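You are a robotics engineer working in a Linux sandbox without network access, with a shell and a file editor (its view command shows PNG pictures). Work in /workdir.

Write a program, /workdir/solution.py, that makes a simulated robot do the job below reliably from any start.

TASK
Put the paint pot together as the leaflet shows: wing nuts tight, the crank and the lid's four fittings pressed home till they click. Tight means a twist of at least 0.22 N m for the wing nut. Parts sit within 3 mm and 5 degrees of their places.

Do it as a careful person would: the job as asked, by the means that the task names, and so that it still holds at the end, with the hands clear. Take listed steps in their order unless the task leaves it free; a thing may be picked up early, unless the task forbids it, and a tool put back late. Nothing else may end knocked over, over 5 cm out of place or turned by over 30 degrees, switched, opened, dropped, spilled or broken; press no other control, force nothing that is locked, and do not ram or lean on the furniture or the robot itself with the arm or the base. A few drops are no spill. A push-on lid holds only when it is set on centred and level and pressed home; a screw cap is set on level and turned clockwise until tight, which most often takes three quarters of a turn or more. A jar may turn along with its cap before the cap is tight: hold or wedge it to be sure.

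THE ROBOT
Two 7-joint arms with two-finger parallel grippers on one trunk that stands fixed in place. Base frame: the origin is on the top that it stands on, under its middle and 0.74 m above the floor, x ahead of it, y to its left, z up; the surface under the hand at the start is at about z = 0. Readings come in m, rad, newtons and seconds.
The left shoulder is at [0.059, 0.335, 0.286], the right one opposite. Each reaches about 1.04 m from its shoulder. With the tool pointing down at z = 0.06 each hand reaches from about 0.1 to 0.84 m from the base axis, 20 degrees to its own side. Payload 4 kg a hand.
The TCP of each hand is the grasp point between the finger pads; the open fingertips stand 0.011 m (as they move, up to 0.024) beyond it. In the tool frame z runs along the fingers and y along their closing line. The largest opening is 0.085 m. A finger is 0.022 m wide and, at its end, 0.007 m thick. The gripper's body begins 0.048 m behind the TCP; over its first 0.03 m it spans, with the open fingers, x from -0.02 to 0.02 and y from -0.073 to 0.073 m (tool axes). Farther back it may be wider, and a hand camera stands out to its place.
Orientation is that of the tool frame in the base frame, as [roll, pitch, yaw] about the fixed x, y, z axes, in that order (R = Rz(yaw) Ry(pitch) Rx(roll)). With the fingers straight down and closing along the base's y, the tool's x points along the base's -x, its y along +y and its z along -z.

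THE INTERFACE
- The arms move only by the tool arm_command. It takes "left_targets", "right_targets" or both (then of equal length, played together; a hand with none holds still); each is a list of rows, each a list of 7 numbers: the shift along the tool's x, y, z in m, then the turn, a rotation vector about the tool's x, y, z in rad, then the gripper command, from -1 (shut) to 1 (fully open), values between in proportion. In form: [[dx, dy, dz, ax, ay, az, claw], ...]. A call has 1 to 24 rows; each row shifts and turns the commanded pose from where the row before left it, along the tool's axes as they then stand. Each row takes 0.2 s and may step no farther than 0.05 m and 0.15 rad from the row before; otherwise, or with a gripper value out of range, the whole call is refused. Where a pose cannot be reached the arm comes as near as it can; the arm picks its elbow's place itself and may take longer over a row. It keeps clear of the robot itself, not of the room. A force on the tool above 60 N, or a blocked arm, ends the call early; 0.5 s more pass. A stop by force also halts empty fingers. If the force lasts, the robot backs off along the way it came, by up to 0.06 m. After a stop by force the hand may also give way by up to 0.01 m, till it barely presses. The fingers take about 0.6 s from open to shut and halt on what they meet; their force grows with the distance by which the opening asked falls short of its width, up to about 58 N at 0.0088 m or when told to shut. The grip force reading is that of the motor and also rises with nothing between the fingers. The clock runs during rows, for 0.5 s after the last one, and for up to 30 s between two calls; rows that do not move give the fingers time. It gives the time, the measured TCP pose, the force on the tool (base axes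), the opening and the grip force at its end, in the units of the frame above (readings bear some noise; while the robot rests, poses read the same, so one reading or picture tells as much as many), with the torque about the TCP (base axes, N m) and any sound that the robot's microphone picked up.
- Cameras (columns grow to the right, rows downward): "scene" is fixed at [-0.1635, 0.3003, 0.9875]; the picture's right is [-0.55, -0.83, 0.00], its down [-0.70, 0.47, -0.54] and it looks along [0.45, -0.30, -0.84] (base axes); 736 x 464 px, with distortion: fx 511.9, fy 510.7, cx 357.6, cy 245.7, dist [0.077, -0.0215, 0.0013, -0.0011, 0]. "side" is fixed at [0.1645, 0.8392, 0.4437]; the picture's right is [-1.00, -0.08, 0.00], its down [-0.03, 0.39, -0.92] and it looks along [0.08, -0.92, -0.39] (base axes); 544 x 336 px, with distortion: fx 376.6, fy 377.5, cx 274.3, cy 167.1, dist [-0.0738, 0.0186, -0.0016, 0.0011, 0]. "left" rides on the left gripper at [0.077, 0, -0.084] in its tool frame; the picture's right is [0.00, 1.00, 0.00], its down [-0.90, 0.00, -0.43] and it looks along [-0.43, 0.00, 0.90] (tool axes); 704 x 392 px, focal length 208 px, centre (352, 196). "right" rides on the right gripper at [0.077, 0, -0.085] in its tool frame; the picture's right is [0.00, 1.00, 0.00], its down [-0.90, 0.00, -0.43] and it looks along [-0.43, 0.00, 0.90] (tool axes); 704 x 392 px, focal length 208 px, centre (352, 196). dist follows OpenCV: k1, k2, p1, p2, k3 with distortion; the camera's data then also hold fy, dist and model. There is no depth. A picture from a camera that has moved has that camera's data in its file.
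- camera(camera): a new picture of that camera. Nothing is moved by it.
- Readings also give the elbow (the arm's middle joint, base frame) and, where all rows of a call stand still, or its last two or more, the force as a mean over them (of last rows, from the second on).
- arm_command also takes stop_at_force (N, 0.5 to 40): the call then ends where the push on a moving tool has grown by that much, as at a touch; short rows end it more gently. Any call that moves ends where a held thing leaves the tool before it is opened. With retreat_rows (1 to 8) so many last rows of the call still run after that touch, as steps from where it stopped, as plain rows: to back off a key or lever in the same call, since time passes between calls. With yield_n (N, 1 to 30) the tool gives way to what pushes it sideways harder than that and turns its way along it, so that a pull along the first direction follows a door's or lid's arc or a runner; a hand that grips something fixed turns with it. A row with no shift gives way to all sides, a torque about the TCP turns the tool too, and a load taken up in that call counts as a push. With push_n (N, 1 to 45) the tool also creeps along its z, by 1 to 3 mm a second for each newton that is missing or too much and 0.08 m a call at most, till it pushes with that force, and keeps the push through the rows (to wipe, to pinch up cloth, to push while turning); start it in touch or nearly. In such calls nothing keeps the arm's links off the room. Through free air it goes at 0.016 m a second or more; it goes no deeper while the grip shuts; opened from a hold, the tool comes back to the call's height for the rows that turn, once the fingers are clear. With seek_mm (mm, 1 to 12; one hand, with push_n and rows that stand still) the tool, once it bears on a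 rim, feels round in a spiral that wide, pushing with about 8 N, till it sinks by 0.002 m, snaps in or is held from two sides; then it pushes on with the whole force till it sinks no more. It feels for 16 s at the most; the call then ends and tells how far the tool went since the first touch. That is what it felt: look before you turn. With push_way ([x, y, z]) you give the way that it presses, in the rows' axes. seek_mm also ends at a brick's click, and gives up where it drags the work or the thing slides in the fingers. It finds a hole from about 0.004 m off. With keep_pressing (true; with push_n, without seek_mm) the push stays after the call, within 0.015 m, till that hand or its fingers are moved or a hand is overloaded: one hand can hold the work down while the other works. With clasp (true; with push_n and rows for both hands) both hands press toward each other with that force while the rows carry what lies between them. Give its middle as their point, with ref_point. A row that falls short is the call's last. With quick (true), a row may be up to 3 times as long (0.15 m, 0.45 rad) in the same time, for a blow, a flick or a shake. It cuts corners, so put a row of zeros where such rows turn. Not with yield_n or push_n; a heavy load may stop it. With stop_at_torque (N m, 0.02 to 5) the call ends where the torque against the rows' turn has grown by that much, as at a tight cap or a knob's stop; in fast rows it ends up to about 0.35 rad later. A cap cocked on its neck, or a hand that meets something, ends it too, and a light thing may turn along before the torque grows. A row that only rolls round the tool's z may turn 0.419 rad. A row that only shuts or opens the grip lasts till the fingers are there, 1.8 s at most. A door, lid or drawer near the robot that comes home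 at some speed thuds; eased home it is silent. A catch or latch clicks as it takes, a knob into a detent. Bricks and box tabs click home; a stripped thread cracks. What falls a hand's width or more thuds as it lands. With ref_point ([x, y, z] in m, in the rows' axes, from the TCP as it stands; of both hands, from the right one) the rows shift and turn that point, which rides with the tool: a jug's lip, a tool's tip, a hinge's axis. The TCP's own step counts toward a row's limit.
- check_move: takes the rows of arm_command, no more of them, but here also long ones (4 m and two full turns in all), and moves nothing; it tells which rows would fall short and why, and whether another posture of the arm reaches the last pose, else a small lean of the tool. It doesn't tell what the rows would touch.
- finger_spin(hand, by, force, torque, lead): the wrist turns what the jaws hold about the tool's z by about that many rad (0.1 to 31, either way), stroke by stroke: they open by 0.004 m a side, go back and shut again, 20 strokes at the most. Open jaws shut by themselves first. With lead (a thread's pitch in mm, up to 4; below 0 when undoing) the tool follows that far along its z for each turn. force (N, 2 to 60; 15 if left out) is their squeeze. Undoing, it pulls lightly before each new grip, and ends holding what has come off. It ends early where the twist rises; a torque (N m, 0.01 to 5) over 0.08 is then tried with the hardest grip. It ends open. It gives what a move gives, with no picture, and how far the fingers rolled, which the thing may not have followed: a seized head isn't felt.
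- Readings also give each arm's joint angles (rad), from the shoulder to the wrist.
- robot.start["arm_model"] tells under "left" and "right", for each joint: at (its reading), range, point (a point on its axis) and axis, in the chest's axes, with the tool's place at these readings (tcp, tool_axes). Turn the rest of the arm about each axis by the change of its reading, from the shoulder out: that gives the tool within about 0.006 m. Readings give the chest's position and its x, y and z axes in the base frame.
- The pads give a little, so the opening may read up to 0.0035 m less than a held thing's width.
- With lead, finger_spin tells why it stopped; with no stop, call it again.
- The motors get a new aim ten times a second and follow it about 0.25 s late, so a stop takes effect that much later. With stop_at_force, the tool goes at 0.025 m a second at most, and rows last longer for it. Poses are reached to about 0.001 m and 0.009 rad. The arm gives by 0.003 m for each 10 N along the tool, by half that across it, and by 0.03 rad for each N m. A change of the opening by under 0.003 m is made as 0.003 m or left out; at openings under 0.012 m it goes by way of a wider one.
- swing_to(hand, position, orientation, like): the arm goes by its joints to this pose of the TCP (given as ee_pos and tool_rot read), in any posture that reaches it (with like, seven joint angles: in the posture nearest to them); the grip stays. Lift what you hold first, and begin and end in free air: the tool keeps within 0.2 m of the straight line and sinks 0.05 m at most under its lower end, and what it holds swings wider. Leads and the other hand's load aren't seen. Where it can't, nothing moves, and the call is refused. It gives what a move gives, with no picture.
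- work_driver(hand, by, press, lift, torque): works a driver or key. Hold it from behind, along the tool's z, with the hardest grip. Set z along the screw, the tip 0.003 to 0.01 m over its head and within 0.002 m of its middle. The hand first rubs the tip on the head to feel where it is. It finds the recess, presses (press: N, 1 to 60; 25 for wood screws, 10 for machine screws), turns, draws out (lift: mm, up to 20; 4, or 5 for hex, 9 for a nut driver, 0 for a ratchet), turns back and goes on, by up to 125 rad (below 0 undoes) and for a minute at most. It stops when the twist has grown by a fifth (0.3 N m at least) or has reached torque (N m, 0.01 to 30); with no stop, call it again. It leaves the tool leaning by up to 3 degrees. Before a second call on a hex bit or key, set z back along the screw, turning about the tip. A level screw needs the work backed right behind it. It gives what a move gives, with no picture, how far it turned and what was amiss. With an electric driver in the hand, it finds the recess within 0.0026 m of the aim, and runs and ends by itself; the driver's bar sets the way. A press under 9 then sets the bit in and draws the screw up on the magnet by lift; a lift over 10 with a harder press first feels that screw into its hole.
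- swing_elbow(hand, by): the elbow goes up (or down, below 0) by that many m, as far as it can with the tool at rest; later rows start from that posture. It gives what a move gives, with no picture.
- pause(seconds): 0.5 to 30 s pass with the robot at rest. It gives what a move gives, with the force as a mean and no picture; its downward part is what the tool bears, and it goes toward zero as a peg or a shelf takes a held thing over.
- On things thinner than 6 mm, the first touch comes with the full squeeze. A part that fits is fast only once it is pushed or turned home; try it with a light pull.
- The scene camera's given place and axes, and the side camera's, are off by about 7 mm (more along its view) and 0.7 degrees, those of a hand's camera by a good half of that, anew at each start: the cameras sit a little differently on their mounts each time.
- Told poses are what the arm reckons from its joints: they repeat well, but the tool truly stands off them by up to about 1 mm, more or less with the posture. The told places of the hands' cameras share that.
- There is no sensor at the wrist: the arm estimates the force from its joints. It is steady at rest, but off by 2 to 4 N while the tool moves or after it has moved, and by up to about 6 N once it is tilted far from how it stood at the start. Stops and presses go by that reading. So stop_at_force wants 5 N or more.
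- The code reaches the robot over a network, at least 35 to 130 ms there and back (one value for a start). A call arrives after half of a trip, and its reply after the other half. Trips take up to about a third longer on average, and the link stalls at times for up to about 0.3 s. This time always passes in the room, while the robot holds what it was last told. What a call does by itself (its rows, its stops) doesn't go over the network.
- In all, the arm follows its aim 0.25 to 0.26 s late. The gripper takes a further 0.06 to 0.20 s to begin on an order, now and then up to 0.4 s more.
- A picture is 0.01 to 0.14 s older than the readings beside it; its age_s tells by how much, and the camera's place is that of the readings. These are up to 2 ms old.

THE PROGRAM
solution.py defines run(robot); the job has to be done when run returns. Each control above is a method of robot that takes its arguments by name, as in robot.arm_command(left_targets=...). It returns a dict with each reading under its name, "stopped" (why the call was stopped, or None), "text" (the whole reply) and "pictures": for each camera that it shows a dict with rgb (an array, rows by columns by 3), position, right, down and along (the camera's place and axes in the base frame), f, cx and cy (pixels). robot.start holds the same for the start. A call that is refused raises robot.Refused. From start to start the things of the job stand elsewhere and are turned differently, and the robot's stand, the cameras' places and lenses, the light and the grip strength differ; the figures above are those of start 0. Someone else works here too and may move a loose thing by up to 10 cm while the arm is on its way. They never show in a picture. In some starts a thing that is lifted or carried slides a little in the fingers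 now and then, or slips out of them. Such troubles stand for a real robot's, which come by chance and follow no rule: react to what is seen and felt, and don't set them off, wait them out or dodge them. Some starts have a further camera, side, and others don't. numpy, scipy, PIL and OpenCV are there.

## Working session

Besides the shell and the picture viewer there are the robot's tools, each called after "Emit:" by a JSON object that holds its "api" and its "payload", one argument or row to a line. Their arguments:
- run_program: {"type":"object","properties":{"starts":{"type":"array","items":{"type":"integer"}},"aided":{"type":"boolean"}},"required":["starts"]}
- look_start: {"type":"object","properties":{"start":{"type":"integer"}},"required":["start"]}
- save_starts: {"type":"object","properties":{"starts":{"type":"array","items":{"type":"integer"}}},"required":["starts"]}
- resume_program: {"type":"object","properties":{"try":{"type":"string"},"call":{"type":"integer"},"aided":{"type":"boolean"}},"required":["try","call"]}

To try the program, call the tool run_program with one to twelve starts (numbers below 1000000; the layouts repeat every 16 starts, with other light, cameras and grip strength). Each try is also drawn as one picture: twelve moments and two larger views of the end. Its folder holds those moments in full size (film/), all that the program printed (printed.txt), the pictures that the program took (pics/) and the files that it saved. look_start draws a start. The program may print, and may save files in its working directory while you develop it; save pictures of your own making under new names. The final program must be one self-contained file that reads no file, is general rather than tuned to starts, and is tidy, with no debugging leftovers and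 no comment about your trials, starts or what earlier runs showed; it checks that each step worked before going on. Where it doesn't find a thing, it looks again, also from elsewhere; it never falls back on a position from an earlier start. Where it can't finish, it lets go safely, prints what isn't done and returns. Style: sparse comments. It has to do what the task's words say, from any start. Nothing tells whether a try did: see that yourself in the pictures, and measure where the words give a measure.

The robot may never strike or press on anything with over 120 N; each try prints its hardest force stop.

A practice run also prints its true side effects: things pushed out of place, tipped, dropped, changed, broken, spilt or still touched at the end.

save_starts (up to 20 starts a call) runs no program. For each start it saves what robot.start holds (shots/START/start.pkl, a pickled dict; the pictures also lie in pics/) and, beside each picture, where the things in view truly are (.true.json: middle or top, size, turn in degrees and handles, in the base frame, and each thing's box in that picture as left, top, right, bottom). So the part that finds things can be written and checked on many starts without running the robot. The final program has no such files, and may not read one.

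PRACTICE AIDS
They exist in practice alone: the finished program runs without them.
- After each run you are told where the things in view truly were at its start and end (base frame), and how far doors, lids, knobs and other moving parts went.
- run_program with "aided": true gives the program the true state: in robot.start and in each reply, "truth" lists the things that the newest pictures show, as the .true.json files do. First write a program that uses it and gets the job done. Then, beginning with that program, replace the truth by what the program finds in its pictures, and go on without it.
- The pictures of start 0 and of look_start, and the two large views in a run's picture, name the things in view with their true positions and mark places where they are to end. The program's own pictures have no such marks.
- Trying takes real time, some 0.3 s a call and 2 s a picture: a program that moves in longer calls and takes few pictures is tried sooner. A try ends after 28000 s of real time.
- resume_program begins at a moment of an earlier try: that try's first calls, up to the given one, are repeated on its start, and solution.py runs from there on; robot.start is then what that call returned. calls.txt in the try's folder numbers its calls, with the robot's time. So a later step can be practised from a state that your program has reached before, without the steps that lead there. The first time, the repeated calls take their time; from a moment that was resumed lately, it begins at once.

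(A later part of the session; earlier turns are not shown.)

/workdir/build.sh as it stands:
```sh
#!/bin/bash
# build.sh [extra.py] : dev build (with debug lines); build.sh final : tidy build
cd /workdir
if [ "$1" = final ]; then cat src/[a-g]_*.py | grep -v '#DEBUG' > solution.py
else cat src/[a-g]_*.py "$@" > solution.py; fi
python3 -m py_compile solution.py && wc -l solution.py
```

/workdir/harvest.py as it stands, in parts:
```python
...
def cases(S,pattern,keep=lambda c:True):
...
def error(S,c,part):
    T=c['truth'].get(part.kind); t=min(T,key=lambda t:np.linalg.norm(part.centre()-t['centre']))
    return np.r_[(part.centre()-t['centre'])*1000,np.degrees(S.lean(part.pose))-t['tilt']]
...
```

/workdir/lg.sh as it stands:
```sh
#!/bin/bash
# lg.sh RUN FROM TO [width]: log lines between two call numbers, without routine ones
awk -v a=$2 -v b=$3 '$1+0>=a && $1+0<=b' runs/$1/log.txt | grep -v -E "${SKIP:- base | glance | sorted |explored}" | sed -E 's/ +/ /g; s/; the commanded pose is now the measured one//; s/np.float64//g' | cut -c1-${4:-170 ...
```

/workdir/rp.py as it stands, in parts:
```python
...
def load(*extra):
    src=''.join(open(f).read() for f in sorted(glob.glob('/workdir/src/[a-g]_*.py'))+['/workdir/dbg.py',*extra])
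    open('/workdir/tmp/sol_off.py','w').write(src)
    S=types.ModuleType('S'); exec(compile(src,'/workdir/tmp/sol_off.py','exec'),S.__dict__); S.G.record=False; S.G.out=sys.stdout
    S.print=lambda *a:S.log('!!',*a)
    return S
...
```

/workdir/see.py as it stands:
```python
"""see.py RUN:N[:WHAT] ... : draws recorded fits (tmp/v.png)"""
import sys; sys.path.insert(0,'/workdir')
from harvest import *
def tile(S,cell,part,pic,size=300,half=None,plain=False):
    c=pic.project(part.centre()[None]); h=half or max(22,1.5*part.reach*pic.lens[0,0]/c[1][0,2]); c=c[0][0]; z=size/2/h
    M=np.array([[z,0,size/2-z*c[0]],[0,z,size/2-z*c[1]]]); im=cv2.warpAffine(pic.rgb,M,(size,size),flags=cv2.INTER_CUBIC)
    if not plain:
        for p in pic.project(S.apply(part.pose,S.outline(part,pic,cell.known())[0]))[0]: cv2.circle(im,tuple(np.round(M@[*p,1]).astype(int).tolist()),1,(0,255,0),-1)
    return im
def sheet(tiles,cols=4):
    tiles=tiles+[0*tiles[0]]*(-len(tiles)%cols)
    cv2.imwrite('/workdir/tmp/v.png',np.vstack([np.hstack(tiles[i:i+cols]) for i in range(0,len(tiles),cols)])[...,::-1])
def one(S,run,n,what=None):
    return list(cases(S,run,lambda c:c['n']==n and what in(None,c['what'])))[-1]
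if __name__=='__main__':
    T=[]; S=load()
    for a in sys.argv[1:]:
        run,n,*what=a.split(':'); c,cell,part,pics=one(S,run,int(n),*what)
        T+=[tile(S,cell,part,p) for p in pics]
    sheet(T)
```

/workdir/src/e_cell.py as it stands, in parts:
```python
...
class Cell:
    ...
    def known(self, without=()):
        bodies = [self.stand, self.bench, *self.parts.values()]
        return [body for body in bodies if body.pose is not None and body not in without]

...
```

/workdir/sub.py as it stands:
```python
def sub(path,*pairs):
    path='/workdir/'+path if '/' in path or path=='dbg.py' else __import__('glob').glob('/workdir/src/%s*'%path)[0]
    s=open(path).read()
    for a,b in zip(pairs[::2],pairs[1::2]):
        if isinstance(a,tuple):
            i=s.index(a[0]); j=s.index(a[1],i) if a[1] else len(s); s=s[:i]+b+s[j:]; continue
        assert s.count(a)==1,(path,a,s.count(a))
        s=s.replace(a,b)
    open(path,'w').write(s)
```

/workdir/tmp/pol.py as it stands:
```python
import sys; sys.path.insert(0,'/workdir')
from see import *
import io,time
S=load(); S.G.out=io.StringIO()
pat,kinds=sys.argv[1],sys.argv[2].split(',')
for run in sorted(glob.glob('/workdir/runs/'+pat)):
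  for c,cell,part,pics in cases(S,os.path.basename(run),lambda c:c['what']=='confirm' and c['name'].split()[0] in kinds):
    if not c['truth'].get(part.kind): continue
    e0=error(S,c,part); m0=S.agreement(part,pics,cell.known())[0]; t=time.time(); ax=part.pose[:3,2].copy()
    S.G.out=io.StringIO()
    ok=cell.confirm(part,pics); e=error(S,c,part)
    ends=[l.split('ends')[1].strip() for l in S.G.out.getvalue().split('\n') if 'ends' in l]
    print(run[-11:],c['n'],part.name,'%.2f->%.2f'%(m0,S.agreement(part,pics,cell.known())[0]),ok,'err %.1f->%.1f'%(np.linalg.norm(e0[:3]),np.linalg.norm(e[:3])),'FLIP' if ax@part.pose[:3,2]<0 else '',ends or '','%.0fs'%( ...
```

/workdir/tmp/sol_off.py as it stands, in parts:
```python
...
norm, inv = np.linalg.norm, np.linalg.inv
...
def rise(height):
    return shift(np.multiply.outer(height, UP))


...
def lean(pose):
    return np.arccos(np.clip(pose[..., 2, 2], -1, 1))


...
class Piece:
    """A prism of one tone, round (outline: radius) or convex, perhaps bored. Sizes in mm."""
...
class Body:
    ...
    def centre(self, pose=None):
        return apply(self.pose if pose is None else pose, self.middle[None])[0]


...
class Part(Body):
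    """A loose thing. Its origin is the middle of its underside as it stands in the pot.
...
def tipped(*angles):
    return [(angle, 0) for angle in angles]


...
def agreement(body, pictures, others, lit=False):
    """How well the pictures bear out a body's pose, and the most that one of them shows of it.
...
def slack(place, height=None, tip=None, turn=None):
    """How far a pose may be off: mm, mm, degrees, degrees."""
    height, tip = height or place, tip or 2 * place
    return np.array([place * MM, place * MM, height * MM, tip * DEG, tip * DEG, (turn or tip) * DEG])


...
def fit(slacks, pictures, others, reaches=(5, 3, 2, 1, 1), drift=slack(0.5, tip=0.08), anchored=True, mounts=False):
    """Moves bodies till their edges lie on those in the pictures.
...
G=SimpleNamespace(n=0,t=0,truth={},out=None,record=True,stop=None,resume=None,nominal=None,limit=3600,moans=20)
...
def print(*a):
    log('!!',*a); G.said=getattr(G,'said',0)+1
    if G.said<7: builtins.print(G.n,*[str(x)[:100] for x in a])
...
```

```bash
cd /workdir && ./lg.sh 037_start88 300 400 150; echo; ./lg.sh 037_start89 95 190 150; echo;  ./lg.sh 037_start80 560 600 150
```

```text
 302 568 103 hover washer 2 [0.246 0.11 0.023] 0.74 0.94 err [ 0.9 -0.3 0.4] tilt 21/0
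 306 574 103 gripped washer 2 gap 21.6 of 22.0
 316 596 105 held washer 2 [ 0.417 -0.037 0.174] 0.76 [[0.87, 0.62], [0.72, 0.89]] slid [ 1.4 -0.5 -1.8 -26.2 -13.4 0.7] err [ 0.8 -0.9 -1. ] tilt 29/
 322 615 106 lowered washer 2 above 2.0 [ 1.2 0.2 -0.2] True
 326 619 106 !! washer 2: the washer 2 sat badly in the fingers
 326 619 106 == CHECK washer 2 1
 334 632 108 confirm washer 2 [0.451 0.125 0.014] 0.88 [[0.88, 0.75], [0.86, 0.77]] err [ 0.9 0.1 -0.4] tilt 4/0
 334 632 108 holds washer 2 aside 163.3 high -111.4 lean 3.5
 334 632 111 !! washer 2: no grasp reaches the washer 2
 334 632 111 == CHECK washer 2 2
 341 645 113 confirm washer 2 [0.451 0.125 0.014] 0.74 [[0.71, 0.99], [0.74, 0.99]] err [ 1.1 -0.3 0. ] tilt 0/0
 341 645 113 holds washer 2 aside 163.0 high -111.0 lean 0.1
 341 645 113 pick washer 2 left cost 2.5 tilts [0. 0.] open 38 touch True
 344 650 113 hover washer 2 [0.451 0.125 0.014] 0.94 1.0 err [ 0.9 -0.4 0. ] tilt 0/0
 347 655 113 touch dz -0.2
 349 657 113 gripped washer 2 gap 21.2 of 22.0
 360 676 115 held washer 2 [ 0.414 -0.034 0.176] 0.65 [[0.66, 0.78], [0.65, 0.79]] slid [-0.8 0.2 0.7 0. 0. -0. ] err [ 0.3 -0.4 0.9] tilt 0/0
 364 680 115 held washer 2 [ 0.414 -0.034 0.15 ] 0.67 [[0.64, 0.76], [0.68, 0.81]] slid [-0.4 -0.4 -0.5 -0. 0. 0. ] err [0.4 0.6 0.2] tilt 0/1
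 366 682 115 lowered washer 2 above 18.9 [-1.3 1.5 0.7] True
 367 683 115 lowered washer 2 above 19.4 [0.6 0.7 0.4] True
 368 690 115 >> arm_command [] stopped in row 10 (left hand): it sank and bears again, or is held from two sides
 368 690 115 seek t: 690.5
 369 691 115 lowered washer 2 above 0.5 [-0.3 2.8 6.6] False
 375 695 116 sits washer 2 [ 0.414 -0.032 0.125] 0.61 err [ 0.7 -0.4 -0.6] tilt 2/0
 375 695 116 holds washer 2 aside 1.5 high -0.4 lean 2.1
 375 695 116 == CHECK washer 3 0
 384 712 119 confirm washer 3 [0.245 0.165 0.023] 0.93 [[0.98, 0.99], [0.88, 0.93]] err [ 0.2 -0.2 0. ] tilt 0/0
 384 712 119 holds washer 3 aside 364.8 high -102.3 lean 0.1
 384 712 121 pick washer 3 right cost 1.5 tilts [0. 0.] open 38 touch False
 387 719 121 hover washer 3 [0.245 0.165 0.023] 0.91 0.95 err [ 0.1 -0.2 0. ] tilt 0/0
 391 724 121 gripped washer 3 gap 22.0 of 22.0

 95 225 42 sits liner [ 0.321 -0.094 0.068] 0.69 err [ 0.3 1.2 -1.1] tilt 0/0
 95 225 42 holds liner aside 0.8 high -0.4 lean 0.4
 95 225 42 == CHECK stirrer 0
 103 239 47 confirm stirrer [ 0.036 -0.144 0.018] 0.52 [[0.48, 0.91], [0.55, 0.95]] err [-1.1 -0.7 1.3] tilt 100/100
 103 239 47 holds stirrer aside 289.0 high 8.0 lean 100.0
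 103 239 51 detour [1.7 1.7 1.8 1.7 2.9 1.8 2. 1.7 1.8 1.7 1.9 1.7]
 103 239 52 pick stirrer left cost 7.3 tilts [25. 75.] open 24 touch False
 108 263 53 hover stirrer [ 0.036 -0.144 0.018] 0.38 0.91 err [-1.4 -1.1 1.2] tilt 100/100
 108 263 53 !! stirrer: the stirrer isn't where it was
 108 263 53 == CHECK stirrer 1
 115 274 60 confirm stirrer [ 0.036 -0.143 0.018] 0.52 [[0.56, 0.96], [0.47, 0.94]] err [-1.3 0.1 1.2] tilt 100/100
 115 274 60 holds stirrer aside 289.1 high 8.1 lean 100.0
 115 274 64 detour [1.8 1.7 1.7 2.9 1.7 1.7 1.7 1.7 1.8 1.8 1.8 1.8]
 115 274 67 pick stirrer left cost 7.6 tilts [26. 75.] open 24 touch False
 121 298 68 hover stirrer [ 0.037 -0.143 0.018] 0.61 0.92 err [-0.5 0.1 1.3] tilt 100/100
 125 303 68 gripped stirrer gap 7.7 of 8.0
 128 311 69 no way left [-1.422 0.749 -0.717 1.408 0.78 1.543 0.866] [-1.482 1.0912 -0.2915 1.6695 -1.1559 -1.3692 0.4803]
 128 311 69 !! stirrer: no free way for the left arm
 129 312 69 == CHECK stirrer 2
 132 319 69 lowered stirrer above 4.7 [-0.4 1.5 0.2] True
 136 323 69 !! stirrer: the stirrer sat badly in the fingers
 136 323 69 == CHECK stirrer 3
 145 340 77 confirm stirrer [ 0.036 -0.141 0.018] 0.49 [[0.44, 0.94], [0.54, 0.96]] err [-0.7 2. 0.2] tilt 100/101
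 145 340 77 holds stirrer aside 288.2 high 8.0 lean 100.0
 145 340 81 detour [2. 1.7 1.7 1.7 2.9 1.7 1.8 2. 1.9 1.8 1.7 2. ]
 145 340 84 pick stirrer left cost 7.9 tilts [25. 75.] open 24 touch False
 150 360 84 hover stirrer [ 0.037 -0.141 0.018] 0.62 0.92 err [-0.1 1.9 0.4] tilt 100/101
 154 365 84 gripped stirrer gap 7.7 of 8.0
 159 387 85 lowered stirrer above 4.9 [-0.2 2.8 -2. ] True
 163 390 85 == CHECK stirrer 4
 173 410 89 confirm stirrer [ 0.283 -0.314 0.088] 0.85 [[0.86, 0.77], [0.85, 0.75]] err [ 0.6 1.8 -1. ] tilt 0/0
 173 410 89 holds stirrer aside 223.8 high -12.5 lean 0.2
 173 410 89 pick stirrer right cost 2.0 tilts [0. 0.] open 24 touch False
 176 419 89 hover stirrer [ 0.283 -0.315 0.088] 0.79 0.69 err [ 1.2 1. -1. ] tilt 0/0
 180 424 89 gripped stirrer gap 7.7 of 8.0
 189 438 90 held stirrer [ 0.321 -0.095 0.226] 0.67 [[0.66, 0.88], [0.68, 0.88]] slid [ 0.8 -0.6 1.7 0.3 -0.1 0. ] err [0.6 0.2 0.7] tilt 0/1

 562 1224 121 confirm nut 3 [ 0.29 -0.317 0.02 ] 0.83 [[0.85, 0.79], [0.81, 0.79]] err [ 0. -1.1 -0.2] tilt 90/90
 562 1224 121 holds nut 3 aside 163.8 high -115.7 lean 89.9
 562 1224 123 detour [6.4 5.6 6. 6.3 7.5 7.5 6.4 6.1 6.2 6.3 5.9 6. ]
 562 1224 125 detour [ 6. 6.7 6.6 6.5 6.8 50. 50. 50. 50. 6.5 7. 5.9]
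 562 1224 125 pick nut 3 left cost 6.4 tilts [31. 60.] open 53 touch True
 567 1240 125 hover nut 3 [ 0.29 -0.316 0.02 ] 0.9 0.83 err [ 0.3 -0. -0.2] tilt 90/90
 570 1246 125 touch dz -0.6
 572 1248 125 gripped nut 3 gap 0.0 of 36.6
 574 1250 125 !! nut 3: the fingers missed the nut 3
 574 1250 125 == CHECK nut 3 1
 582 1268 127 confirm nut 3 [ 0.289 -0.329 0.019] 0.82 [[0.85, 0.8], [0.8, 0.82]] err [ 0.5 0.1 -0.3] tilt 116/116
 582 1268 127 holds nut 3 aside 172.2 high -112.1 lean 115.9
 582 1268 128 detour [50. 5.8 5.3 5.8 6.6 5. 6.8 6.1 50. 50. 6.5 50. ]
 582 1268 130 detour [ 5.6 5.3 50. 6.4 5.4 50. 50. 50. 6.5 6.3 6.1 6. ]
 582 1268 130 pick nut 3 left cost 9.0 tilts [26. 26.] open 53 touch True
 587 1281 130 hover nut 3 [ 0.29 -0.328 0.019] 0.85 0.78 err [ 0.6 0.8 -0.3] tilt 116/116
 592 1289 130 gripped nut 3 gap 36.7 of 37.2
 598 1307 131 lowered nut 3 above 4.9 [-0.3 -0.2 1.4] True
```

```bash
cd /workdir && for r in runs/037_*; do echo -n "${r: -2}: "; grep -E " pressed " $r/log.txt | awk '{printf "%s %s %sN; ", $5,$6,$NF}' | tr -d ']'; grep -E " spin " $r/log.txt | tail -3 | awk '{printf " n%s %s", $6,$7}'; echo; done; ls runs/037_start84; tail -5 runs/037_start84/printed.txt; ls runs/037_start84/*.json runs/037_start84/*.txt
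```

```text
80: tube True N; coupler True 28.5N; valve True 13.1N; gauge True 28.4N; crank True N;  n3 0.17 n1 0.02 n2 0.02
81: tube True 27.1N; coupler True 39.4N; valve True 26.4N; gauge True 27.4N; crank True 15.9N;  n1 0.37 n2 0.04 n3 0.14
82: tube True 19.9N; coupler True 34.9N; valve True 15.1N; gauge True 23.4N; crank True 25.1N;  n1 0.19 n2 0.04 n3 0.14
83: 
84: tube True 20.6N; coupler True 19.7N; valve True 26.9N; gauge True 23.7N; crank True N;  n3 0.17 n1 0.02 n2 0.02
85: tube True 27.1N; coupler True 22.5N; valve True N; gauge True 17.2N; crank True N;  n2 0.19 n3 0.02 n1 0.0
86: tube True 19.3N; coupler True 21.7N; valve True 27.5N; gauge True 32.7N; crank True 18.8N;  n1 0.04 n2 0.02 n3 0.04
87: tube True 30.8N; coupler True 25.8N; valve True 17.1N; gauge True 28.5N; crank True 27.4N;  n3 0.37 n1 0.0 n2 0.02
88: tube True 14.8N; coupler True 37.7N; valve True 12.2N; gauge True 10.8N;  n2 0.49 n3 0.04 n1 0.02
89: tube True 12.7N; coupler True 34.1N; valve True 27.6N; gauge True 18.4N; crank True 22.2N;  n1 0.37 n2 0.02 n3 0.02
90: tube True 10.9N; coupler True 27.8N; valve True 21.7N; gauge True 19.6N; crank True 21.9N;  n1 0.17 n2 0.04 n3 0.02
91: tube True 25.1N; coupler True 26.6N; valve True 16.9N; gauge True N; crank True 26.6N;  n2 0.19 n3 0.02 n1 0.02
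calls.txt
cases.pk
checks.pk
film
film.png
log.txt
pics
printed.txt
replies.pk
solution.py
496 nut 3: the nut 3 slipped out of the fingers
steps done 16 t 2217.3 cpu 171
runs/037_start84/calls.txt
runs/037_start84/log.txt
runs/037_start84/printed.txtls: cannot access 'runs/037_start84/*.json': No such file or directory
```

```bash
cd /workdir && cat > tmp/q.py <<'EOF'
import sys; sys.path.insert(0,'/workdir')
from see import *
S=load(); T=[]
for run,n in(('037_start89',103),('037_start89',145),('035_start57',116),('035_start68',155)):
    c,cell,part,pics=one(S,run,n,'confirm')
    for p in pics: T+=[tile(S,cell,part,p,plain=True,half=95),tile(S,cell,part,p,half=95)]
sheet(T,4)
EOF
python3 tmp/q.py >/dev/null
```

```text
(no output)
```

View /workdir/tmp/v.png

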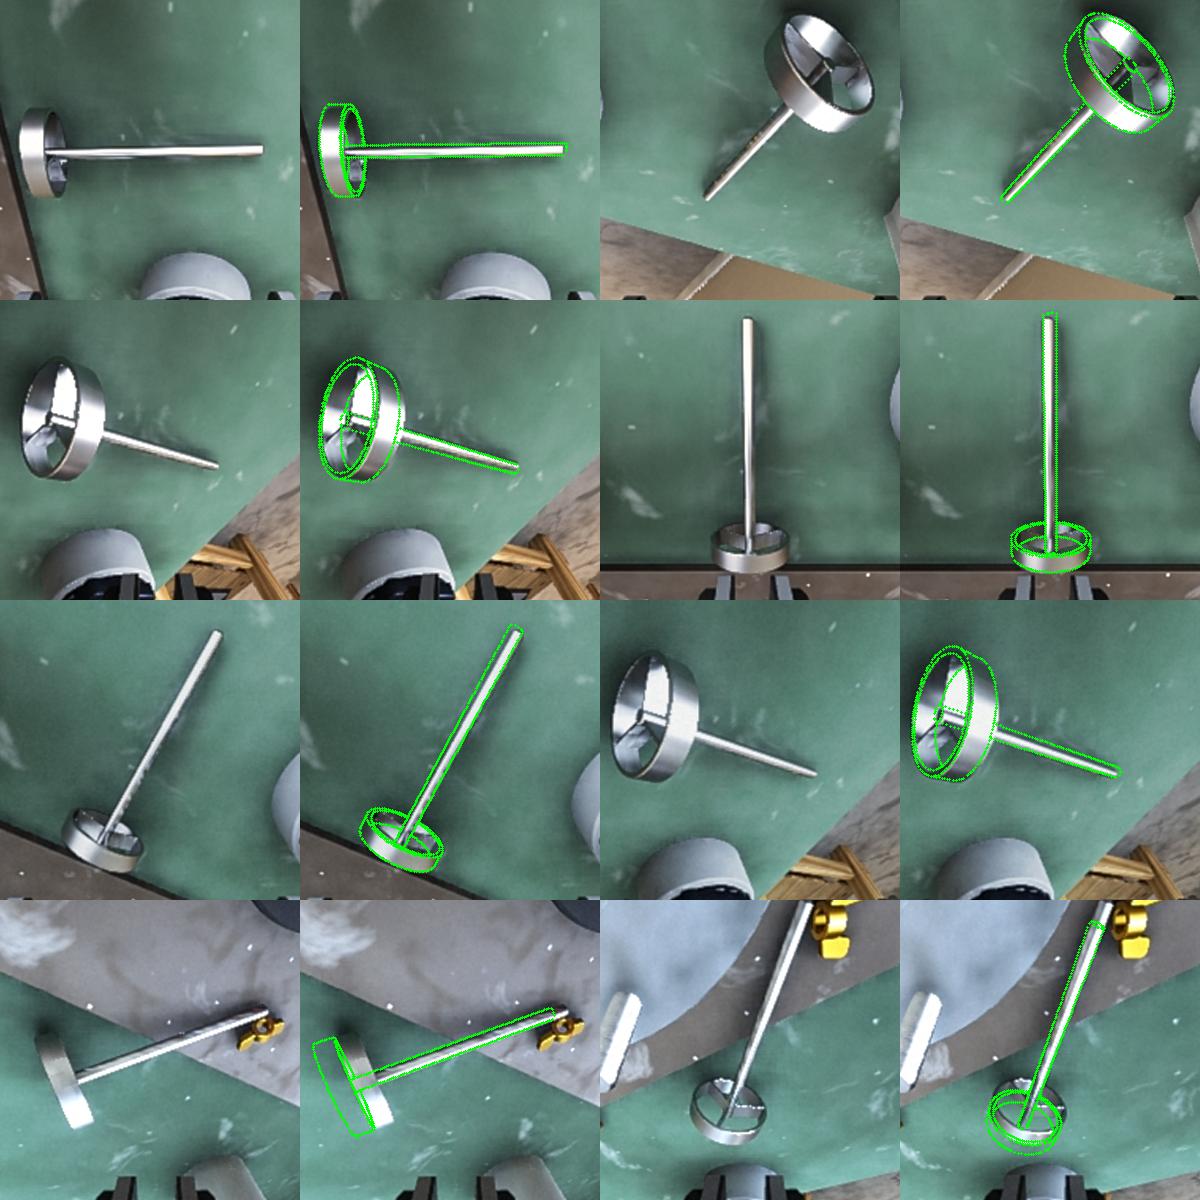

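```bash
cd /workdir && cat > tmp/q.py <<'EOF'
import sys; sys.path.insert(0,'/workdir')
from see import *
import io,collections
S=load(); S.G.out=io.StringIO(); R=collections.defaultdict(list); seen=set()
variants=[(4,27),(3.5,27),(3.1,27),(2.7,27),(3.1,0)]
B=[S.Part("stirrer",[S.Piece("steel",30,0,12,bore=b),S.Piece("steel",r,0,154)],rests=S.tipped(0,100)) for r,b in variants]
for c,cell,part,pics in cases(S,sys.argv[1],lambda c:c['name']=='stirrer' and c['what'] in('confirm','hover','held','sits') and '83' not in c['run'][-2:]):
    if not c['truth'].get('stirrer') or (c['run'],c['n']) in seen: continue
    seen.add((c['run'],c['n']))
    e=np.linalg.norm(error(S,c,part)[:3]); row=[]; known=cell.known([part])
    for b in B:
        b.pose=part.pose; S.fit({b:S.slack(2,tip=0.1/b.reach)},pics,known,(2,1,1)); row.append(S.agreement(b,pics,known)[0])
    R[c['what'],'lying' if S.lean(part.pose)>0.6 else 'up','ok' if e<5 else 'OFF'].append(row)
np.set_printoptions(precision=2)
for k in sorted(R): print(k,len(R[k]),'mean',np.mean(R[k],0),'min',np.min(R[k],0),'max',np.max(R[k],0))
EOF
timeout 570 python3 tmp/q.py '03[1-7]_*'
```

```text
('confirm', 'lying', 'OFF') 3 mean [0.43 0.47 0.47 0.47 0.51] min [0.4  0.44 0.42 0.42 0.44] max [0.47 0.53 0.54 0.53 0.6 ]
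('confirm', 'lying', 'ok') 7 mean [0.51 0.54 0.58 0.62 0.6 ] min [0.48 0.48 0.54 0.6  0.55] max [0.63 0.7  0.68 0.65 0.74]
('confirm', 'up', 'OFF') 2 mean [0.45 0.44 0.42 0.43 0.6 ] min [0.42 0.39 0.35 0.38 0.39] max [0.48 0.48 0.49 0.49 0.81]
('confirm', 'up', 'ok') 38 mean [0.74 0.74 0.71 0.69 0.72] min [0.66 0.67 0.64 0.61 0.64] max [0.86 0.86 0.82 0.78 0.81]
('held', 'up', 'ok') 72 mean [0.63 0.64 0.61 0.58 0.61] min [0.52 0.54 0.51 0.47 0.48] max [0.73 0.73 0.69 0.67 0.73]
('hover', 'lying', 'ok') 6 mean [0.55 0.61 0.61 0.61 0.64] min [0.37 0.39 0.35 0.39 0.32] max [0.63 0.73 0.69 0.73 0.75]
('hover', 'up', 'ok') 38 mean [0.8  0.8  0.79 0.78 0.81] min [0.74 0.74 0.71 0.7  0.72] max [0.85 0.86 0.85 0.83 0.87]
('sits', 'up', 'ok') 35 mean [0.68 0.69 0.7  0.7  0.7 ] min [0.6  0.59 0.58 0.57 0.55] max [0.76 0.76 0.79 0.79 0.8 ]
```

```bash
cd /workdir && cat > tmp/e4.py <<'EOF'
import sys; sys.path.insert(0,'/workdir')
from sub import sub
sub('b_models','Piece("steel", 4, 0, 154)]','Piece("steel", 3.3, 0, 154)]')
EOF
python3 tmp/e4.py; (timeout 570 python3 tmp/pol.py '035_start[56][78]' stirrer > tmp/o1 2>&1 &
timeout 570 python3 tmp/pol.py '037_start8[59]' stirrer > tmp/o2 2>&1; wait); cat tmp/o1 tmp/o2
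cat > tmp/q.py <<'EOF'
import sys; sys.path.insert(0,'/workdir')
from see import *
import io
S=load(); S.G.out=io.StringIO(); T=[]
for n in(131,155,214):
    c,cell,part,pics=one(S,'035_start68',n,'confirm'); t=np.array(c['truth']['stirrer'][0]['centre']); known=cell.known()
    p0=part.pose
    for d in(-12,0,6,12,18):
        part.pose=p0@S.rise(d/1000); S.fit({part:S.slack(3,tip=2)},pics,known,(3,2,1,1))
        print(n,d,np.round([S.agreement(part,[p],known)[0] for p in pics],2),((part.centre()-t)*1000).round(1))
EOF
python3 tmp/q.py
```

```text
035_start57 97 stirrer 0.56->0.57 True err 1.3->1.3   6s
035_start57 97 stirrer 0.47->0.56 True err 6.1->1.3   5s
035_start57 116 stirrer 0.49->0.55 True err 1.7->1.3   4s
035_start57 144 stirrer 0.48->0.53 True err 1.4->0.9   4s
035_start57 173 stirrer 0.73->0.73 True err 0.6->0.9   1s
035_start68 98 stirrer 0.73->0.78 True err 0.2->0.4   1s
035_start68 131 stirrer 0.38->0.45 False err 9.9->10.1   5s
035_start68 131 stirrer 0.40->0.47 False err 18.9->16.1   5s
035_start68 155 stirrer 0.42->0.59 True err 10.2->11.3   4s
035_start68 181 stirrer 0.37->0.40 False err 280.7->280.0   3s
035_start68 181 stirrer 0.37->0.40 False err 280.7->280.0   3s
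035_start68 214 stirrer 0.42->0.46 False err 18.7->18.6   4s
035_start68 214 stirrer 0.41->0.50 False err 18.5->12.3   4s
035_start68 229 stirrer 0.47->0.51 False err 180.7->183.0   2s
035_start68 229 stirrer 0.47->0.55 False err 180.7->169.3   2s
035_start68 244 stirrer 0.66->0.71 True err 2.6->4.3   1s
035_start68 270 stirrer 0.67->0.69 True err 0.5->0.5   1s
037_start85 93 stirrer 0.70->0.69 True err 0.8->1.3   1s
037_start85 125 stirrer 0.68->0.69 True err 1.0->1.2   4s
037_start89 103 stirrer 0.54->0.56 True err 1.8->1.6   4s
037_start89 115 stirrer 0.52->0.55 True err 1.8->2.0   5s
037_start89 145 stirrer 0.46->0.55 True err 2.1->1.6   4s
037_start89 173 stirrer 0.78->0.71 True err 2.1->2.0   1s
131 -12 [0.32 0.5 ] [ 5.5 -2.2  8. ]
131 0 [0.3  0.59] [ 13.4 -11.4   6.3]
131 6 [0.25 0.44] [ 17.  -15.3   6.2]
131 12 [0.26 0.51] [ 21.4 -20.6   5. ]
131 18 [0.27 0.46] [ 24.6 -24.6   3.4]
155 -12 [0.42 0.35] [-13.8  16.5   3.3]
155 0 [0.58 0.5 ] [-6.5  7.6  0.9]
155 6 [0.47 0.43] [-2.7  3.7  1.3]
155 12 [0.75 0.66] [ 2.6 -2.1  1. ]
155 18 [0.59 0.6 ] [ 5.1 -4.6  1. ]
214 -12 [0.28 0.51] [ 5.9 -2.5  9.4]
214 0 [0.29 0.61] [ 13.1 -11.1   7.3]
214 6 [0.25 0.47] [ 17.2 -15.1   8.5]
214 12 [0.24 0.51] [ 21.4 -20.4   6.4]
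214 18 [0.27 0.47] [ 24.8 -24.1   6.3]
```

```bash
cd /workdir && cat > tmp/e4.py <<'EOF'
import sys; sys.path.insert(0,'/workdir')
from sub import sub
sub('c_vision','''        part.pose = part.pose @ rise(0.01 * random.normal() * slender * (attempt % 2))
''','''        if slender and attempt % 3 == 1:
            part.pose = best @ rise(random.choice([-2, -1, -0.5, 0.5, 1, 2]) * 0.012)
''')
EOF
python3 tmp/e4.py; (timeout 570 python3 tmp/pol.py '035_start[56][78]' stirrer > tmp/o1 2>&1 &
timeout 570 python3 tmp/pol.py '03[57]_start*' tube > tmp/o2 2>&1; wait); cat tmp/o1; awk '{printf "%s:%s %s %s %s | ", substr($1,10),$2,$4,$5,$7}' tmp/o2
```

```text
035_start57 97 stirrer 0.56->0.57 True err 1.3->1.3   5s
035_start57 97 stirrer 0.47->0.56 True err 6.1->1.3   5s
035_start57 116 stirrer 0.49->0.55 True err 1.7->1.3   4s
035_start57 144 stirrer 0.48->0.50 True err 1.4->0.6   4s
035_start57 173 stirrer 0.73->0.73 True err 0.6->0.6   1s
035_start68 98 stirrer 0.73->0.78 True err 0.2->0.4   1s
035_start68 131 stirrer 0.38->0.51 False err 9.9->10.5   4s
035_start68 131 stirrer 0.40->0.43 False err 18.9->19.2   4s
035_start68 155 stirrer 0.42->0.70 True err 10.2->3.5   1s
035_start68 181 stirrer 0.37->0.40 False err 280.7->280.0   2s
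035_start68 181 stirrer 0.37->0.40 False err 280.7->280.0   2s
035_start68 214 stirrer 0.42->0.46 False err 18.7->18.6   4s
035_start68 214 stirrer 0.41->0.43 False err 18.5->16.1   4s
035_start68 229 stirrer 0.47->0.50 False err 180.7->184.2   2s
035_start68 229 stirrer 0.47->0.50 False err 180.7->184.2   2s
035_start68 244 stirrer 0.66->0.71 True err 2.6->4.3   1s
035_start68 270 stirrer 0.67->0.69 True err 0.5->0.5   1s
50:582 0.74->0.75 True 0.2->0.4 | 51:866 0.68->0.69 False 621.3->621.3 | 51:883 0.48->0.69 False 622.6->622.6 | 51:920 0.24->0.24 False 343.7->343.6 | 51:968 0.65->0.65 True 0.6->0.5 | 53:648 0.70->0.75 True 1.0->1.0 | 57:711 0.76->0.75 True 1.1->1.1 | 59:659 0.77->0.78 True 0.7->0.7 | 62:625 0.77->0.78 True 0.8->0.8 | 64:743 0.73->0.73 True 1.4->1.4 | 64:771 0.61->0.61 True 0.6->0.6 | 64:795 0.61->0.62 True 1.3->1.3 | 65:634 0.72->0.75 True 0.2->0.2 | 68:856 0.75->0.77 True 0.8->0.8 | 70:630 0.77->0.84 True 0.3->2.7 | 72:961 0.75->0.76 True 1.9->1.9 | 77:744 0.75->0.77 True 0.5->0.5 | 80:752 0.74->0.75 True 0.6->0.6 | 81:593 0.77->0.76 True 0.8->0.8 | 82:632 0.68->0.70 True 1.6->1.6 | 84:713 0.74->0.76 True 1.2->1.2 | 85:765 0.72->0.72 True 0.4->0.5 | 86:654 0.73->0.73 True 1.2->1.2 | 87:663 0.79->0.80 True 0.6->0.5 | 88:741 0.75->0.75 True 1.4->1.4 | 89:717 0.64->0.71 True 0.5->0.5 | 90:742 0.75->0.77 True 1.1->1.1 | 91:638 0.75->0.77 True 0.5->0.5 | 
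```

```bash
cd /workdir && grep -l Traceback runs/0[23]*/log.txt | tr '\n' ' '; echo; grep -h -A30 Traceback runs/03*/log.txt | grep -E "Error" | sort | uniq -c; ./build.sh final && awk 'length>120' solution.py; python3 tmp/unused.py; grep -n -i -E "debug|log\(|report\(|checkpoint|G\.|open\(|truth" solution.py; sed -n 1,40p solution.py; cat src/d_arm.py | grep -v '#DEBUG' | sed -n 1,400p
```

```text
runs/023_start0/log.txt runs/023_start1/log.txt runs/023_start2/log.txt runs/026_start3/log.txt runs/026_start5/log.txt 
2235 solution.py
undefined set()
17:norm, inv = np.linalg.norm, np.linalg.inv
249:    """A loose thing. Its origin is the middle of its underside as it stands in the pot.
387:        return ramp((b - g) / scale - tint, 0.02, 0.11) * ramp(np.log(scale / level), 0.7, 0.2) * ramp(b - g, 55, 35)
389:        return ramp(np.log(scale / level), 0.9, 0)
390:    return ramp(np.log((np.minimum(np.minimum(r, g), b) + 15) / level), -0.3, min(np.log(250 / level), 0.9))
566:            step = -np.linalg.solve(system, pull)
570:                    thing.pose = shift(thing.centre()) @ screw(step[where]) @ shift(-thing.centre()) @ thing.pose
572:                    thing.nudge = moved[where].copy()
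574:                    thing.mount = thing.mount + step[where]
779:    """Whether the end taken for the coupler's stem is in truth its thicker top."""
1031:        """Postures that lead to the goal, in swings that touch nothing."""
1785:        for stop in as_it_is(cell, thing, thing.pose) if holds else ():
1827:    """Whether a small move to the goal keeps the hand off everything."""
"""Puts the paint pot together in the order of the leaflet."""
from contextlib import suppress
from functools import lru_cache, partial, reduce
from itertools import product
from types import SimpleNamespace

import cv2
import numpy as np
from scipy.linalg import block_diag
from scipy.ndimage import gaussian_filter1d
from scipy.spatial.transform import Rotation

MM = 0.001
DEG = np.pi / 180
X, Y, Z = range(3)
UP = np.array([0.0, 0.0, 1.0])
norm, inv = np.linalg.norm, np.linalg.inv


class Setback(Exception):
    """A step went wrong in a way that another try may mend."""


class Lost(Setback):
    """A part wasn't found anywhere."""


class NoWay(Setback):
    """An arm found no free way to a posture."""


class Refusal(Setback):
    """The robot refused an order."""


# ---------------------------------------------------------------- geometry

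def shift(offset):
    offset = np.asarray(offset, float)
    pose = np.tile(np.eye(4), offset.shape[:-1] + (1, 1))


# ---------------------------------------------------------------- the arms

LINKS = 0.4208, 0.3143, 0.3095
LIMITS = np.array([3.05, 2.2, 3.05, 2.53, 3.05, 2.04, 3.05])
SWIVELS = np.repeat([0, 15, -15, 30, -30, 50, -50, 70, -70], 2) * DEG
WRIST_SIDES = np.tile([1, -1], len(SWIVELS) // 2)
WIDEST = 0.0853
LENS = shift([0.077, 0, -0.0845]) @ spin(Y, -25.5 * DEG)


def fingertip(gap):
    """How far the fingertips stand beyond the TCP."""
    return np.sqrt(0.0575 ** 2 - (gap / 2 - 0.0057) ** 2) - 0.033


@lru_cache(maxsize=None)
def hand_spheres(gap_mm):
    """The hand, with camera and wrist, as centres and radii in the tool frame."""
    inner, tip = gap_mm / 2, fingertip(gap_mm * MM) / MM
    knuckle = inner + 25.5, tip - 51
    finger = [(x, inner + 3.75, tip - z, 3.75) for x in (-7.2, -2.4, 2.4, 7.2)
              for z in range(4, 35, 5)]
    finger += [(x, inner + y, tip, 0) for x in (-11, 11) for y in (0, 7.5)]
    for start, end, xs, radius in (((inner + 8, tip - 34), knuckle, (-6, 6), 7.5),
                                   (knuckle, (62, -63.5 - 0.28 * gap_mm), (-6, 6), 8),
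                                   ((inner + 7.5, tip - 44.5), (13, -77.5), (-13, 0, 13), 6.5)):
        finger += [(x, y, z, radius) for x in xs for y, z in np.linspace(start, end, 4)]
    rest = [(0, y, -81, 20) for y in (-25, 0, 25)]
    rest += [(26 * np.cos(a), 26 * np.sin(a), -90, 13) for a in circle(8)]
    rest += [(0, 0, -112, 40), (0, 0, -135, 40), (-46, 0, -92, 18), (-46, 0, -112, 18)]
    rest += [(82, 0, -94, 23), (55, 0, -100, 15)] + [(68, y, -160, 25) for y in (-28, 0, 28)]
    rest += [(0, 0, z, 52) for z in (-175, -210, -245, -280)]
    spheres = np.vstack([finger, np.array(finger) * [1, -1, 1, 1], rest]) * MM
    return spheres[:, :3], spheres[:, 3]


def tip_room(bodies, tools, gap, thickness=0.0):
    half = gap / 2 + thickness
    corners = np.array(list(product((-0.011, 0.011), (-half, half), [fingertip(gap)])))
    return distances(bodies, apply(tools, corners), limit=0.005).min(-1)


def hand_room(bodies, tools, gap, limit=0.05):
    centres, radii = hand_spheres(round(gap / MM))
    return distances(bodies, apply(tools, centres), radii, limit).min(-1)


class Arm:
    def __init__(self, cell, name):
        self.cell, self.name = cell, name
        self.side = 1 if name == "left" else -1
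        self.signs = np.array([-1, 1, 1, 1, 1, 1, 1] if name == "left" else [1, 1, -1, 1, -1, 1, -1])
        self.shoulder = np.array([0.06, 0.33 * self.side, 0.286])
        self.aim, self.claw = self.tool, 1.0
        self.load = self.grip = self.width = self.origin = None
        self.troubles, self.barred = 0, []
        self.mount = np.zeros(6)
        resting = shift([0.38, 0.4 * self.side, 0.46]) @ DOWN
        self.home = self.solve(resting[None])[0, 0]
        links = self.as_body(self.home, resting).pieces[:3]
        self.at_home = Body(name, links + [Piece(None, 110, -190, 25, frame=resting)], np.eye(4))

    @property
    def other(self):
        return self.cell.arms[self.side > 0]

    def reading(self, what):
        return np.array(self.cell.state[f"{self.name}_{what}"])

    @property
    def joints(self):
        return self.reading("joint angles") * self.signs

    @property
    def gap(self):
        return float(self.reading("finger_gap"))

    @property
    def tool(self):
        pose = shift(self.reading("ee_pos"))
        pose[:3, :3] = Rotation.from_euler("xyz", self.reading("tool_rot")).as_matrix()
        return pose

    def forward(self, joints):
        """Elbow, wrist and tool pose."""
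        q = np.moveaxis(joints, -1, 0)
        elbow = shift(self.shoulder) @ spin(Z, q[0]) @ spin(Y, q[1]) @ rise(LINKS[0])
        wrist = elbow @ spin(Z, q[2]) @ spin(Y, q[3]) @ rise(LINKS[1])
        tool = wrist @ spin(Z, q[4]) @ spin(Y, q[5]) @ spin(Z, q[6] + np.pi) @ rise(LINKS[2])
        return elbow[..., :3, 3], wrist[..., :3, 3], tool

    def solve(self, tools):
        """Joint angles for each elbow swivel and wrist side (first axis) and each tool pose."""
        wrist = tools[:, :3, 3] - LINKS[2] * tools[:, :3, 2] - self.shoulder
        span = norm(wrist, axis=1)[:, None]
        along = wrist / span
        upward = UP - along * along[:, 2:]
        upward /= norm(upward, axis=1)[:, None]
        foot = np.minimum((LINKS[0] ** 2 - LINKS[1] ** 2 + span ** 2) / (2 * span), LINKS[0])
        swivel = SWIVELS[:, None, None]
        elbow = foot * along + np.sqrt(LINKS[0] ** 2 - foot ** 2) * (
            np.cos(swivel) * upward + np.sin(swivel) * np.cross(along, upward))
        side = np.where((elbow * wrist)[..., :2].sum(-1) < 0, -1, 1)
        q1 = np.arctan2(side * elbow[..., 1], side * elbow[..., 0])
        q2 = side * np.arctan2(np.hypot(elbow[..., 0], elbow[..., 1]), elbow[..., 2])
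        upper = spin(Z, q1) @ spin(Y, q2)
        fore = ((wrist - elbow)[..., None, :] @ upper[..., :3, :3])[..., 0, :]
        q3 = np.arctan2(fore[..., 1], fore[..., 0])
        q4 = np.arctan2(np.hypot(fore[..., 0], fore[..., 1]), fore[..., 2])
        left = np.swapaxes(upper @ spin(Z, q3) @ spin(Y, q4), -1, -2)[..., :3, :3] @ tools[:, :3, :3]
        side = WRIST_SIDES[:, None]
        q5 = np.arctan2(side * left[..., 1, 2], side * left[..., 0, 2])
        q6 = side * np.arccos(np.clip(left[..., 2, 2], -1, 1))
        q7 = np.arctan2(-side * left[..., 2, 1], side * left[..., 2, 0])
        joints = np.stack([q1, q2, q3, q4, q5, q6, q7], -1)
        joints[:, span[:, 0] > LINKS[0] + LINKS[1] - 0.015] = 9
        return joints

    def as_body(self, joints, tool):
        elbow, wrist, _ = self.forward(joints)
        hand = [box(None, (-13, 13), (-55, 55), (-40, 25), frame=tool),
                box(None, (-65, 45), (-75, 75), (-135, -35), frame=tool),
                box(None, (40, 105), (-55, 55), (-190, -70), frame=tool)]
        return Body(self.name, [rod(self.shoulder, elbow + 0.15 * (elbow - self.shoulder), 0.07),
                                rod(elbow, wrist + 0.2 * (wrist - elbow), 0.065),
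                                rod(wrist, tool[:3, 3] - 0.1 * tool[:3, 2], 0.055), *hand], np.eye(4))

    def obstacles(self, without=(), now=False):
        """What this arm must keep off. An idle other arm counts as gone home, unless asked as of now."""
        other = self.other
        limb = other.as_body(other.joints, other.tool) if now or other.load else other.at_home
        return self.cell.known([self.load, *without]) + self.cell.unexplored + [limb]

    def spheres(self):
        """Centres and radii that stand in for the arm in pictures."""
        elbow, wrist, _ = self.forward(self.joints)
        centres, radii = hand_spheres(round(self.gap / MM))
        links = np.vstack([np.linspace(self.shoulder, elbow, 8), np.linspace(elbow, wrist, 7)])
        return np.vstack([apply(self.tool, centres), links]), np.r_[radii, np.full(len(links), 0.055)]

    def picture(self):
        shot = self.cell.robot.camera(camera=self.name)["pictures"][self.name]
        return Picture(self, shot, [np.concatenate(both) for both in zip(self.spheres(), self.other.spheres())])

    def link_room(self, bodies, joints):
        elbow, wrist, tool = self.forward(joints)
        upper = np.linspace(0.45 * self.shoulder + 0.55 * elbow, elbow, 3, axis=-2)
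        fore = np.linspace(elbow, wrist, 5, axis=-2)[..., 1:, :]
        hand = apply(tool, np.array([[0, 0, -0.02], [0.03, 0, -0.1], [0.02, 0, -0.18]]))
        folded = norm(upper[..., None, :] - hand[..., None, :, :], axis=-1).min((-1, -2)) - 0.15
        return np.minimum(distances(bodies, np.concatenate([upper, fore], -2), 0.066).min(-1), folded)

    def posture(self, paths, costs=0.0, haste=0.15, avoid=()):
        """Picks the tool path, and the posture at its start, that the arm follows most easily."""
        paths = np.asarray(paths)
        joints = self.solve(paths.reshape(-1, 4, 4)).reshape(len(SWIVELS), *paths.shape[:2], 7)
        spare = (LIMITS - np.abs(joints)).min((2, 3))
        jumps = np.abs(np.diff(joints, axis=2)).max((2, 3), initial=0)
        cost = (costs + (np.abs(SWIVELS) + 0.3 * (WRIST_SIDES < 0))[:, None]
                + 3 * np.maximum(0.5 - spare, 0) + 4 * np.maximum(0.45 - np.abs(joints[..., 5]).min(2), 0)
                + 6 * np.maximum(np.abs(joints[..., 0]).max(2) - 1.8, 0)
                + 0.15 * np.abs(joints[..., 4]).max(2) + haste * np.abs(joints[:, :, 0] - self.joints).max(2))
        for barred in self.barred:
            spare[np.abs(joints[:, :, 0] - barred)[..., :5].max(2) < 0.45] = 0
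        usable = np.argwhere((spare > 0.12) & (jumps < 0.7))
        usable = usable[np.argsort(cost[tuple(usable.T)])]
        bodies = self.obstacles() + list(avoid)
        for first in range(0, len(usable), 30):
            batch = usable[first:first + 30]
            room = self.link_room(bodies, joints[tuple(batch.T)]).min(1)
            for option, index in batch[room > 0.02][:1]:
                return SimpleNamespace(arm=self, cost=cost[option, index], index=index,
                                       joints=joints[option, index, 0], path=paths[index])
        return None

    def room(self, bodies, joints):
        model_error = self.tool[:3, 3] - self.forward(self.joints)[2][:3, 3]
        nearness = np.exp(-norm(joints - self.joints, axis=1))
        tools = shift(np.outer(nearness, model_error)) @ self.forward(joints)[2]
        room = np.minimum(self.link_room(bodies, joints), hand_room(bodies, tools, self.gap))
        if self.load:
            room = np.minimum(room, distances(bodies, apply(tools @ self.grip, self.load.skin)).min(-1))
        return room

    def route(self, goal):
        """Postures that lead to the goal, in swings that touch nothing."""
        start, bodies = self.joints, self.obstacles(now=True)
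        ends = self.forward(np.array([start, goal]))[2]
        end_room = self.room(bodies, np.array([start, goal]))

        @lru_cache(maxsize=None)
        def toll(a, b):
            span = np.abs(np.subtract(b, a))
            joints = np.linspace(a, b, int(span @ [40, 40, 30, 30, 20, 20, 8]) + 2)
            track = self.forward(joints)[2][:, :3, 3]
            if (norm(track - np.linspace(track[0], track[-1], len(track)), axis=1).max() > 0.17
                    or track[:, 2].min() < min(track[0, 2], track[-1, 2]) - 0.04):
                return np.inf
            near_ends = end_room - 0.002 + 0.1 * norm(track[:, None] - ends[:, :3, 3], axis=2)
            room = self.room(bodies, joints)
            spare = room[room < near_ends.min(1)].min(initial=0.03)
            return 300 * (0.03 - spare) if spare > 0.01 else np.inf

        def length(via):
            return np.abs(np.diff([start, *via, goal], axis=0)).max(1).sum() + 0.3 * len(via)

        if end_room[1] < 0.003:
            return None
        lifted = []
        for joints, tool in zip((start, goal), ends):
            options = self.solve(rise([0.04, 0.1, 0.18, 0.26]) @ tool)
            nearest = np.abs(options - joints).sum(2).argmin(0)
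            lifted.append([q for q in options[nearest, range(4)] if (np.abs(q) < LIMITS - 0.05).all()])
        vias = [[]] + [[q] for q in lifted[0] + lifted[1]] + [list(pair) for pair in product(*lifted)]
        for _ in range(2):
            best, least = None, np.inf
            for via in sorted(vias, key=length):
                cost, stops = length(via), [tuple(q) for q in (start, *via, goal)]
                for leg in zip(stops, stops[1:]):
                    cost += toll(*leg) if cost < least else 0
                if cost < least:
                    best, least = via + [goal], cost
            if best:
                return best
            middles = (start + goal) / 2 + self.cell.random.normal(size=(60, 7)) * 0.4
            middles = middles[(np.abs(middles) < LIMITS - 0.1).all(1) & (middles[:, 3] > 0.3)]
            vias = [via for middle in middles[self.room(bodies, middles) > 0.045]
                    for via in ([middle], lifted[0][1:2] + [middle] + lifted[1][1:2])]
        return None

    def order(self, control, aim=None, **arguments):
        """Gives the robot an order that ends at an aim; tells why it stopped early, if it did."""
        try:
            state = self.cell.state = getattr(self.cell.robot, control)(**arguments)
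        except self.cell.robot.Refused as reason:
            raise Refusal(f"{control} was refused: {reason}") from reason
        self.aim = self.tool if aim is None or state["stopped"] else aim
        if self.cell.holder:
            self.cell.holder.check_load(state["text"])
        return state["stopped"]

    def rest(self, seconds=0.5):
        self.order("pause", self.aim, seconds=seconds)

    def check_load(self, news):
        part = self.load
        part.tight |= "snap" in news
        if "left the tool" in news or self.gap < min(0.4 * self.width, 0.0015):
            self.load, part.pose, part.last = None, None, self.tool[:3, 3]
            self.open_to(self.width + 0.007)
            if part.last[2] < 0.25:
                self.cell.doubt = True
                self.line(rise(0.04) @ self.tool, stop_at_force=10)
            raise Setback(f"the {part.name} slipped out of the fingers")
        if abs(self.gap - self.width) > 0.003:
            self.width, self.troubles = self.gap, 2
            raise Setback(f"the {part.name} has twisted in the fingers")

    def halted(self, why):
        self.cell.doubt, self.aim = True, self.tool
        self.rest(1.0)
        raise Setback(f"the {self.name} arm was halted: {why}")

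    def leg(self, goal, splits=3):
        """Swings straight to a posture, in shorter legs if the robot refuses a long one."""
        tool = self.forward(goal)[2]
        try:
            stopped = self.order("swing_to", tool, hand=self.name, position=tool[:3, 3].tolist(),
                                 orientation=Rotation.from_matrix(tool[:3, :3]).as_euler("xyz").tolist(),
                                 like=(goal * self.signs).tolist())
        except Refusal:
            return splits > 0 and self.leg((self.joints + goal) / 2, splits - 1) and self.leg(goal, splits - 1)
        if stopped:
            self.halted(stopped)
        return True

    def swing(self, goal):
        """Goes through free air to a posture."""
        for easings_left in (2, 1, 0):
            route = self.route(goal)
            if route and all(map(self.leg, route)):
                return
            if not easings_left or self.room(self.obstacles(now=True), self.joints[None])[0] > 0.045:
                break
            self.ease_off()
        self.barred.append(goal)
        raise NoWay(f"no free way for the {self.name} arm")

    def ease_off(self):
        """Draws the hand a little way off, to where it has most room."""
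        ways = [UP, -self.tool[:3, 2], [0, self.side, 0.5], [1, 0, 0.5], [-1, 0, 0.5]]
        paths = shift(np.multiply.outer(ways, [0.01, 0.025, 0.04]).swapaxes(1, 2)) @ self.tool
        room = hand_room(self.obstacles(now=True), paths, self.gap, 0.08).sum(1)
        self.line(paths[room.argmax(), -1], stop_at_force=12)

    def park(self):
        if np.abs(self.joints - self.home)[:6].max() > 0.15:
            self.swing(np.r_[self.home[:6], self.joints[6]])

    def travel(self, posture):
        try:
            if not self.other.load:
                self.other.park()
        except NoWay:
            self.park()
            self.other.park()
        self.swing(posture.joints)

    def rows(self, rows, **options):
        for first in range(0, len(rows), 24):
            batch = [[*map(float, row), self.claw] for row in rows[first:first + 24]]
            aim = reduce(np.matmul, map(screw, rows[first:first + 24]), self.aim)
            stopped = self.order("arm_command", aim, **{f"{self.name}_targets": batch}, **options)
            if stopped:
                return stopped
        return None

    def line(self, goal, step=0.03, **options):
        whole = unscrew(inv(self.aim) @ goal)
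        path = between(self.aim, goal, int(max(norm(whole[:3]) / step, norm(whole[3:]) / 0.12)) + 2)
        return self.rows([unscrew(inv(a) @ b) for a, b in zip(path, path[1:])], **options)

    def settle(self, goal, **options):
        force = self.reading("force")
        for _ in range(3):
            stopped = self.line(goal, **options)
            miss = unscrew(inv(self.tool) @ goal)
            if not stopped and norm(miss[:3]) < 0.0013 and norm(miss[3:]) < 0.014:
                break
            if stopped or norm(miss[:3]) > 0.01 or norm(self.reading("force") - force) > 11:
                self.halted(stopped or "it fell short")
            self.aim = self.tool

    def open_to(self, gap):
        self.claw = float(np.clip(2 * gap / WIDEST - 1, -1, 1))
        self.rows([np.zeros(6)])
```

```bash
cd /workdir && cat > tmp/e4.py <<'EOF'
import sys; sys.path.insert(0,'/workdir')
from sub import sub
sub('g_job','''    except Setback as setback:
        print(f"Gave up: {setback}. Not done''','''    except Exception as trouble:
        print(f"Gave up: {trouble}. Not done''')
sub('c_vision','is in truth its thicker top','is really its thicker top')
EOF
python3 tmp/e4.py && ./build.sh final && awk 'length>120' solution.py; python3 tmp/unused.py; python3 -m pyflakes solution.py 2>/dev/null; tail -32 solution.py; cp -r src bak/src_ctx10b; cp solution.py bak/final_10b.py
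```

```text
2235 solution.py
undefined set()


def withdraw(cell):
    """Lays down what is still held and takes the hands out of the way."""
    for arm in cell.arms * 2:
        try:
            if arm.load:
                put_aside(cell, arm)
            arm.park()
        except Setback as setback:
            print(setback)
    if cell.holder:
        with suppress(Setback):
            cell.holder.line(rise(-cell.holder.tool[2, 3]) @ cell.holder.tool, stop_at_force=7)
            let_go(cell.holder, 0.1)


def work(cell):
    steps = leaflet()
    try:
        if cell.bench.pose is None:
            cell.explore()
        while cell.done < len(steps):
            steps[cell.done][1](cell)
            cell.done += 1
    except Exception as trouble:
        print(f"Gave up: {trouble}. Not done: {', '.join(name for name, _ in steps[cell.done:])}.")
    withdraw(cell)


def run(robot):
    work(Cell(robot))
```

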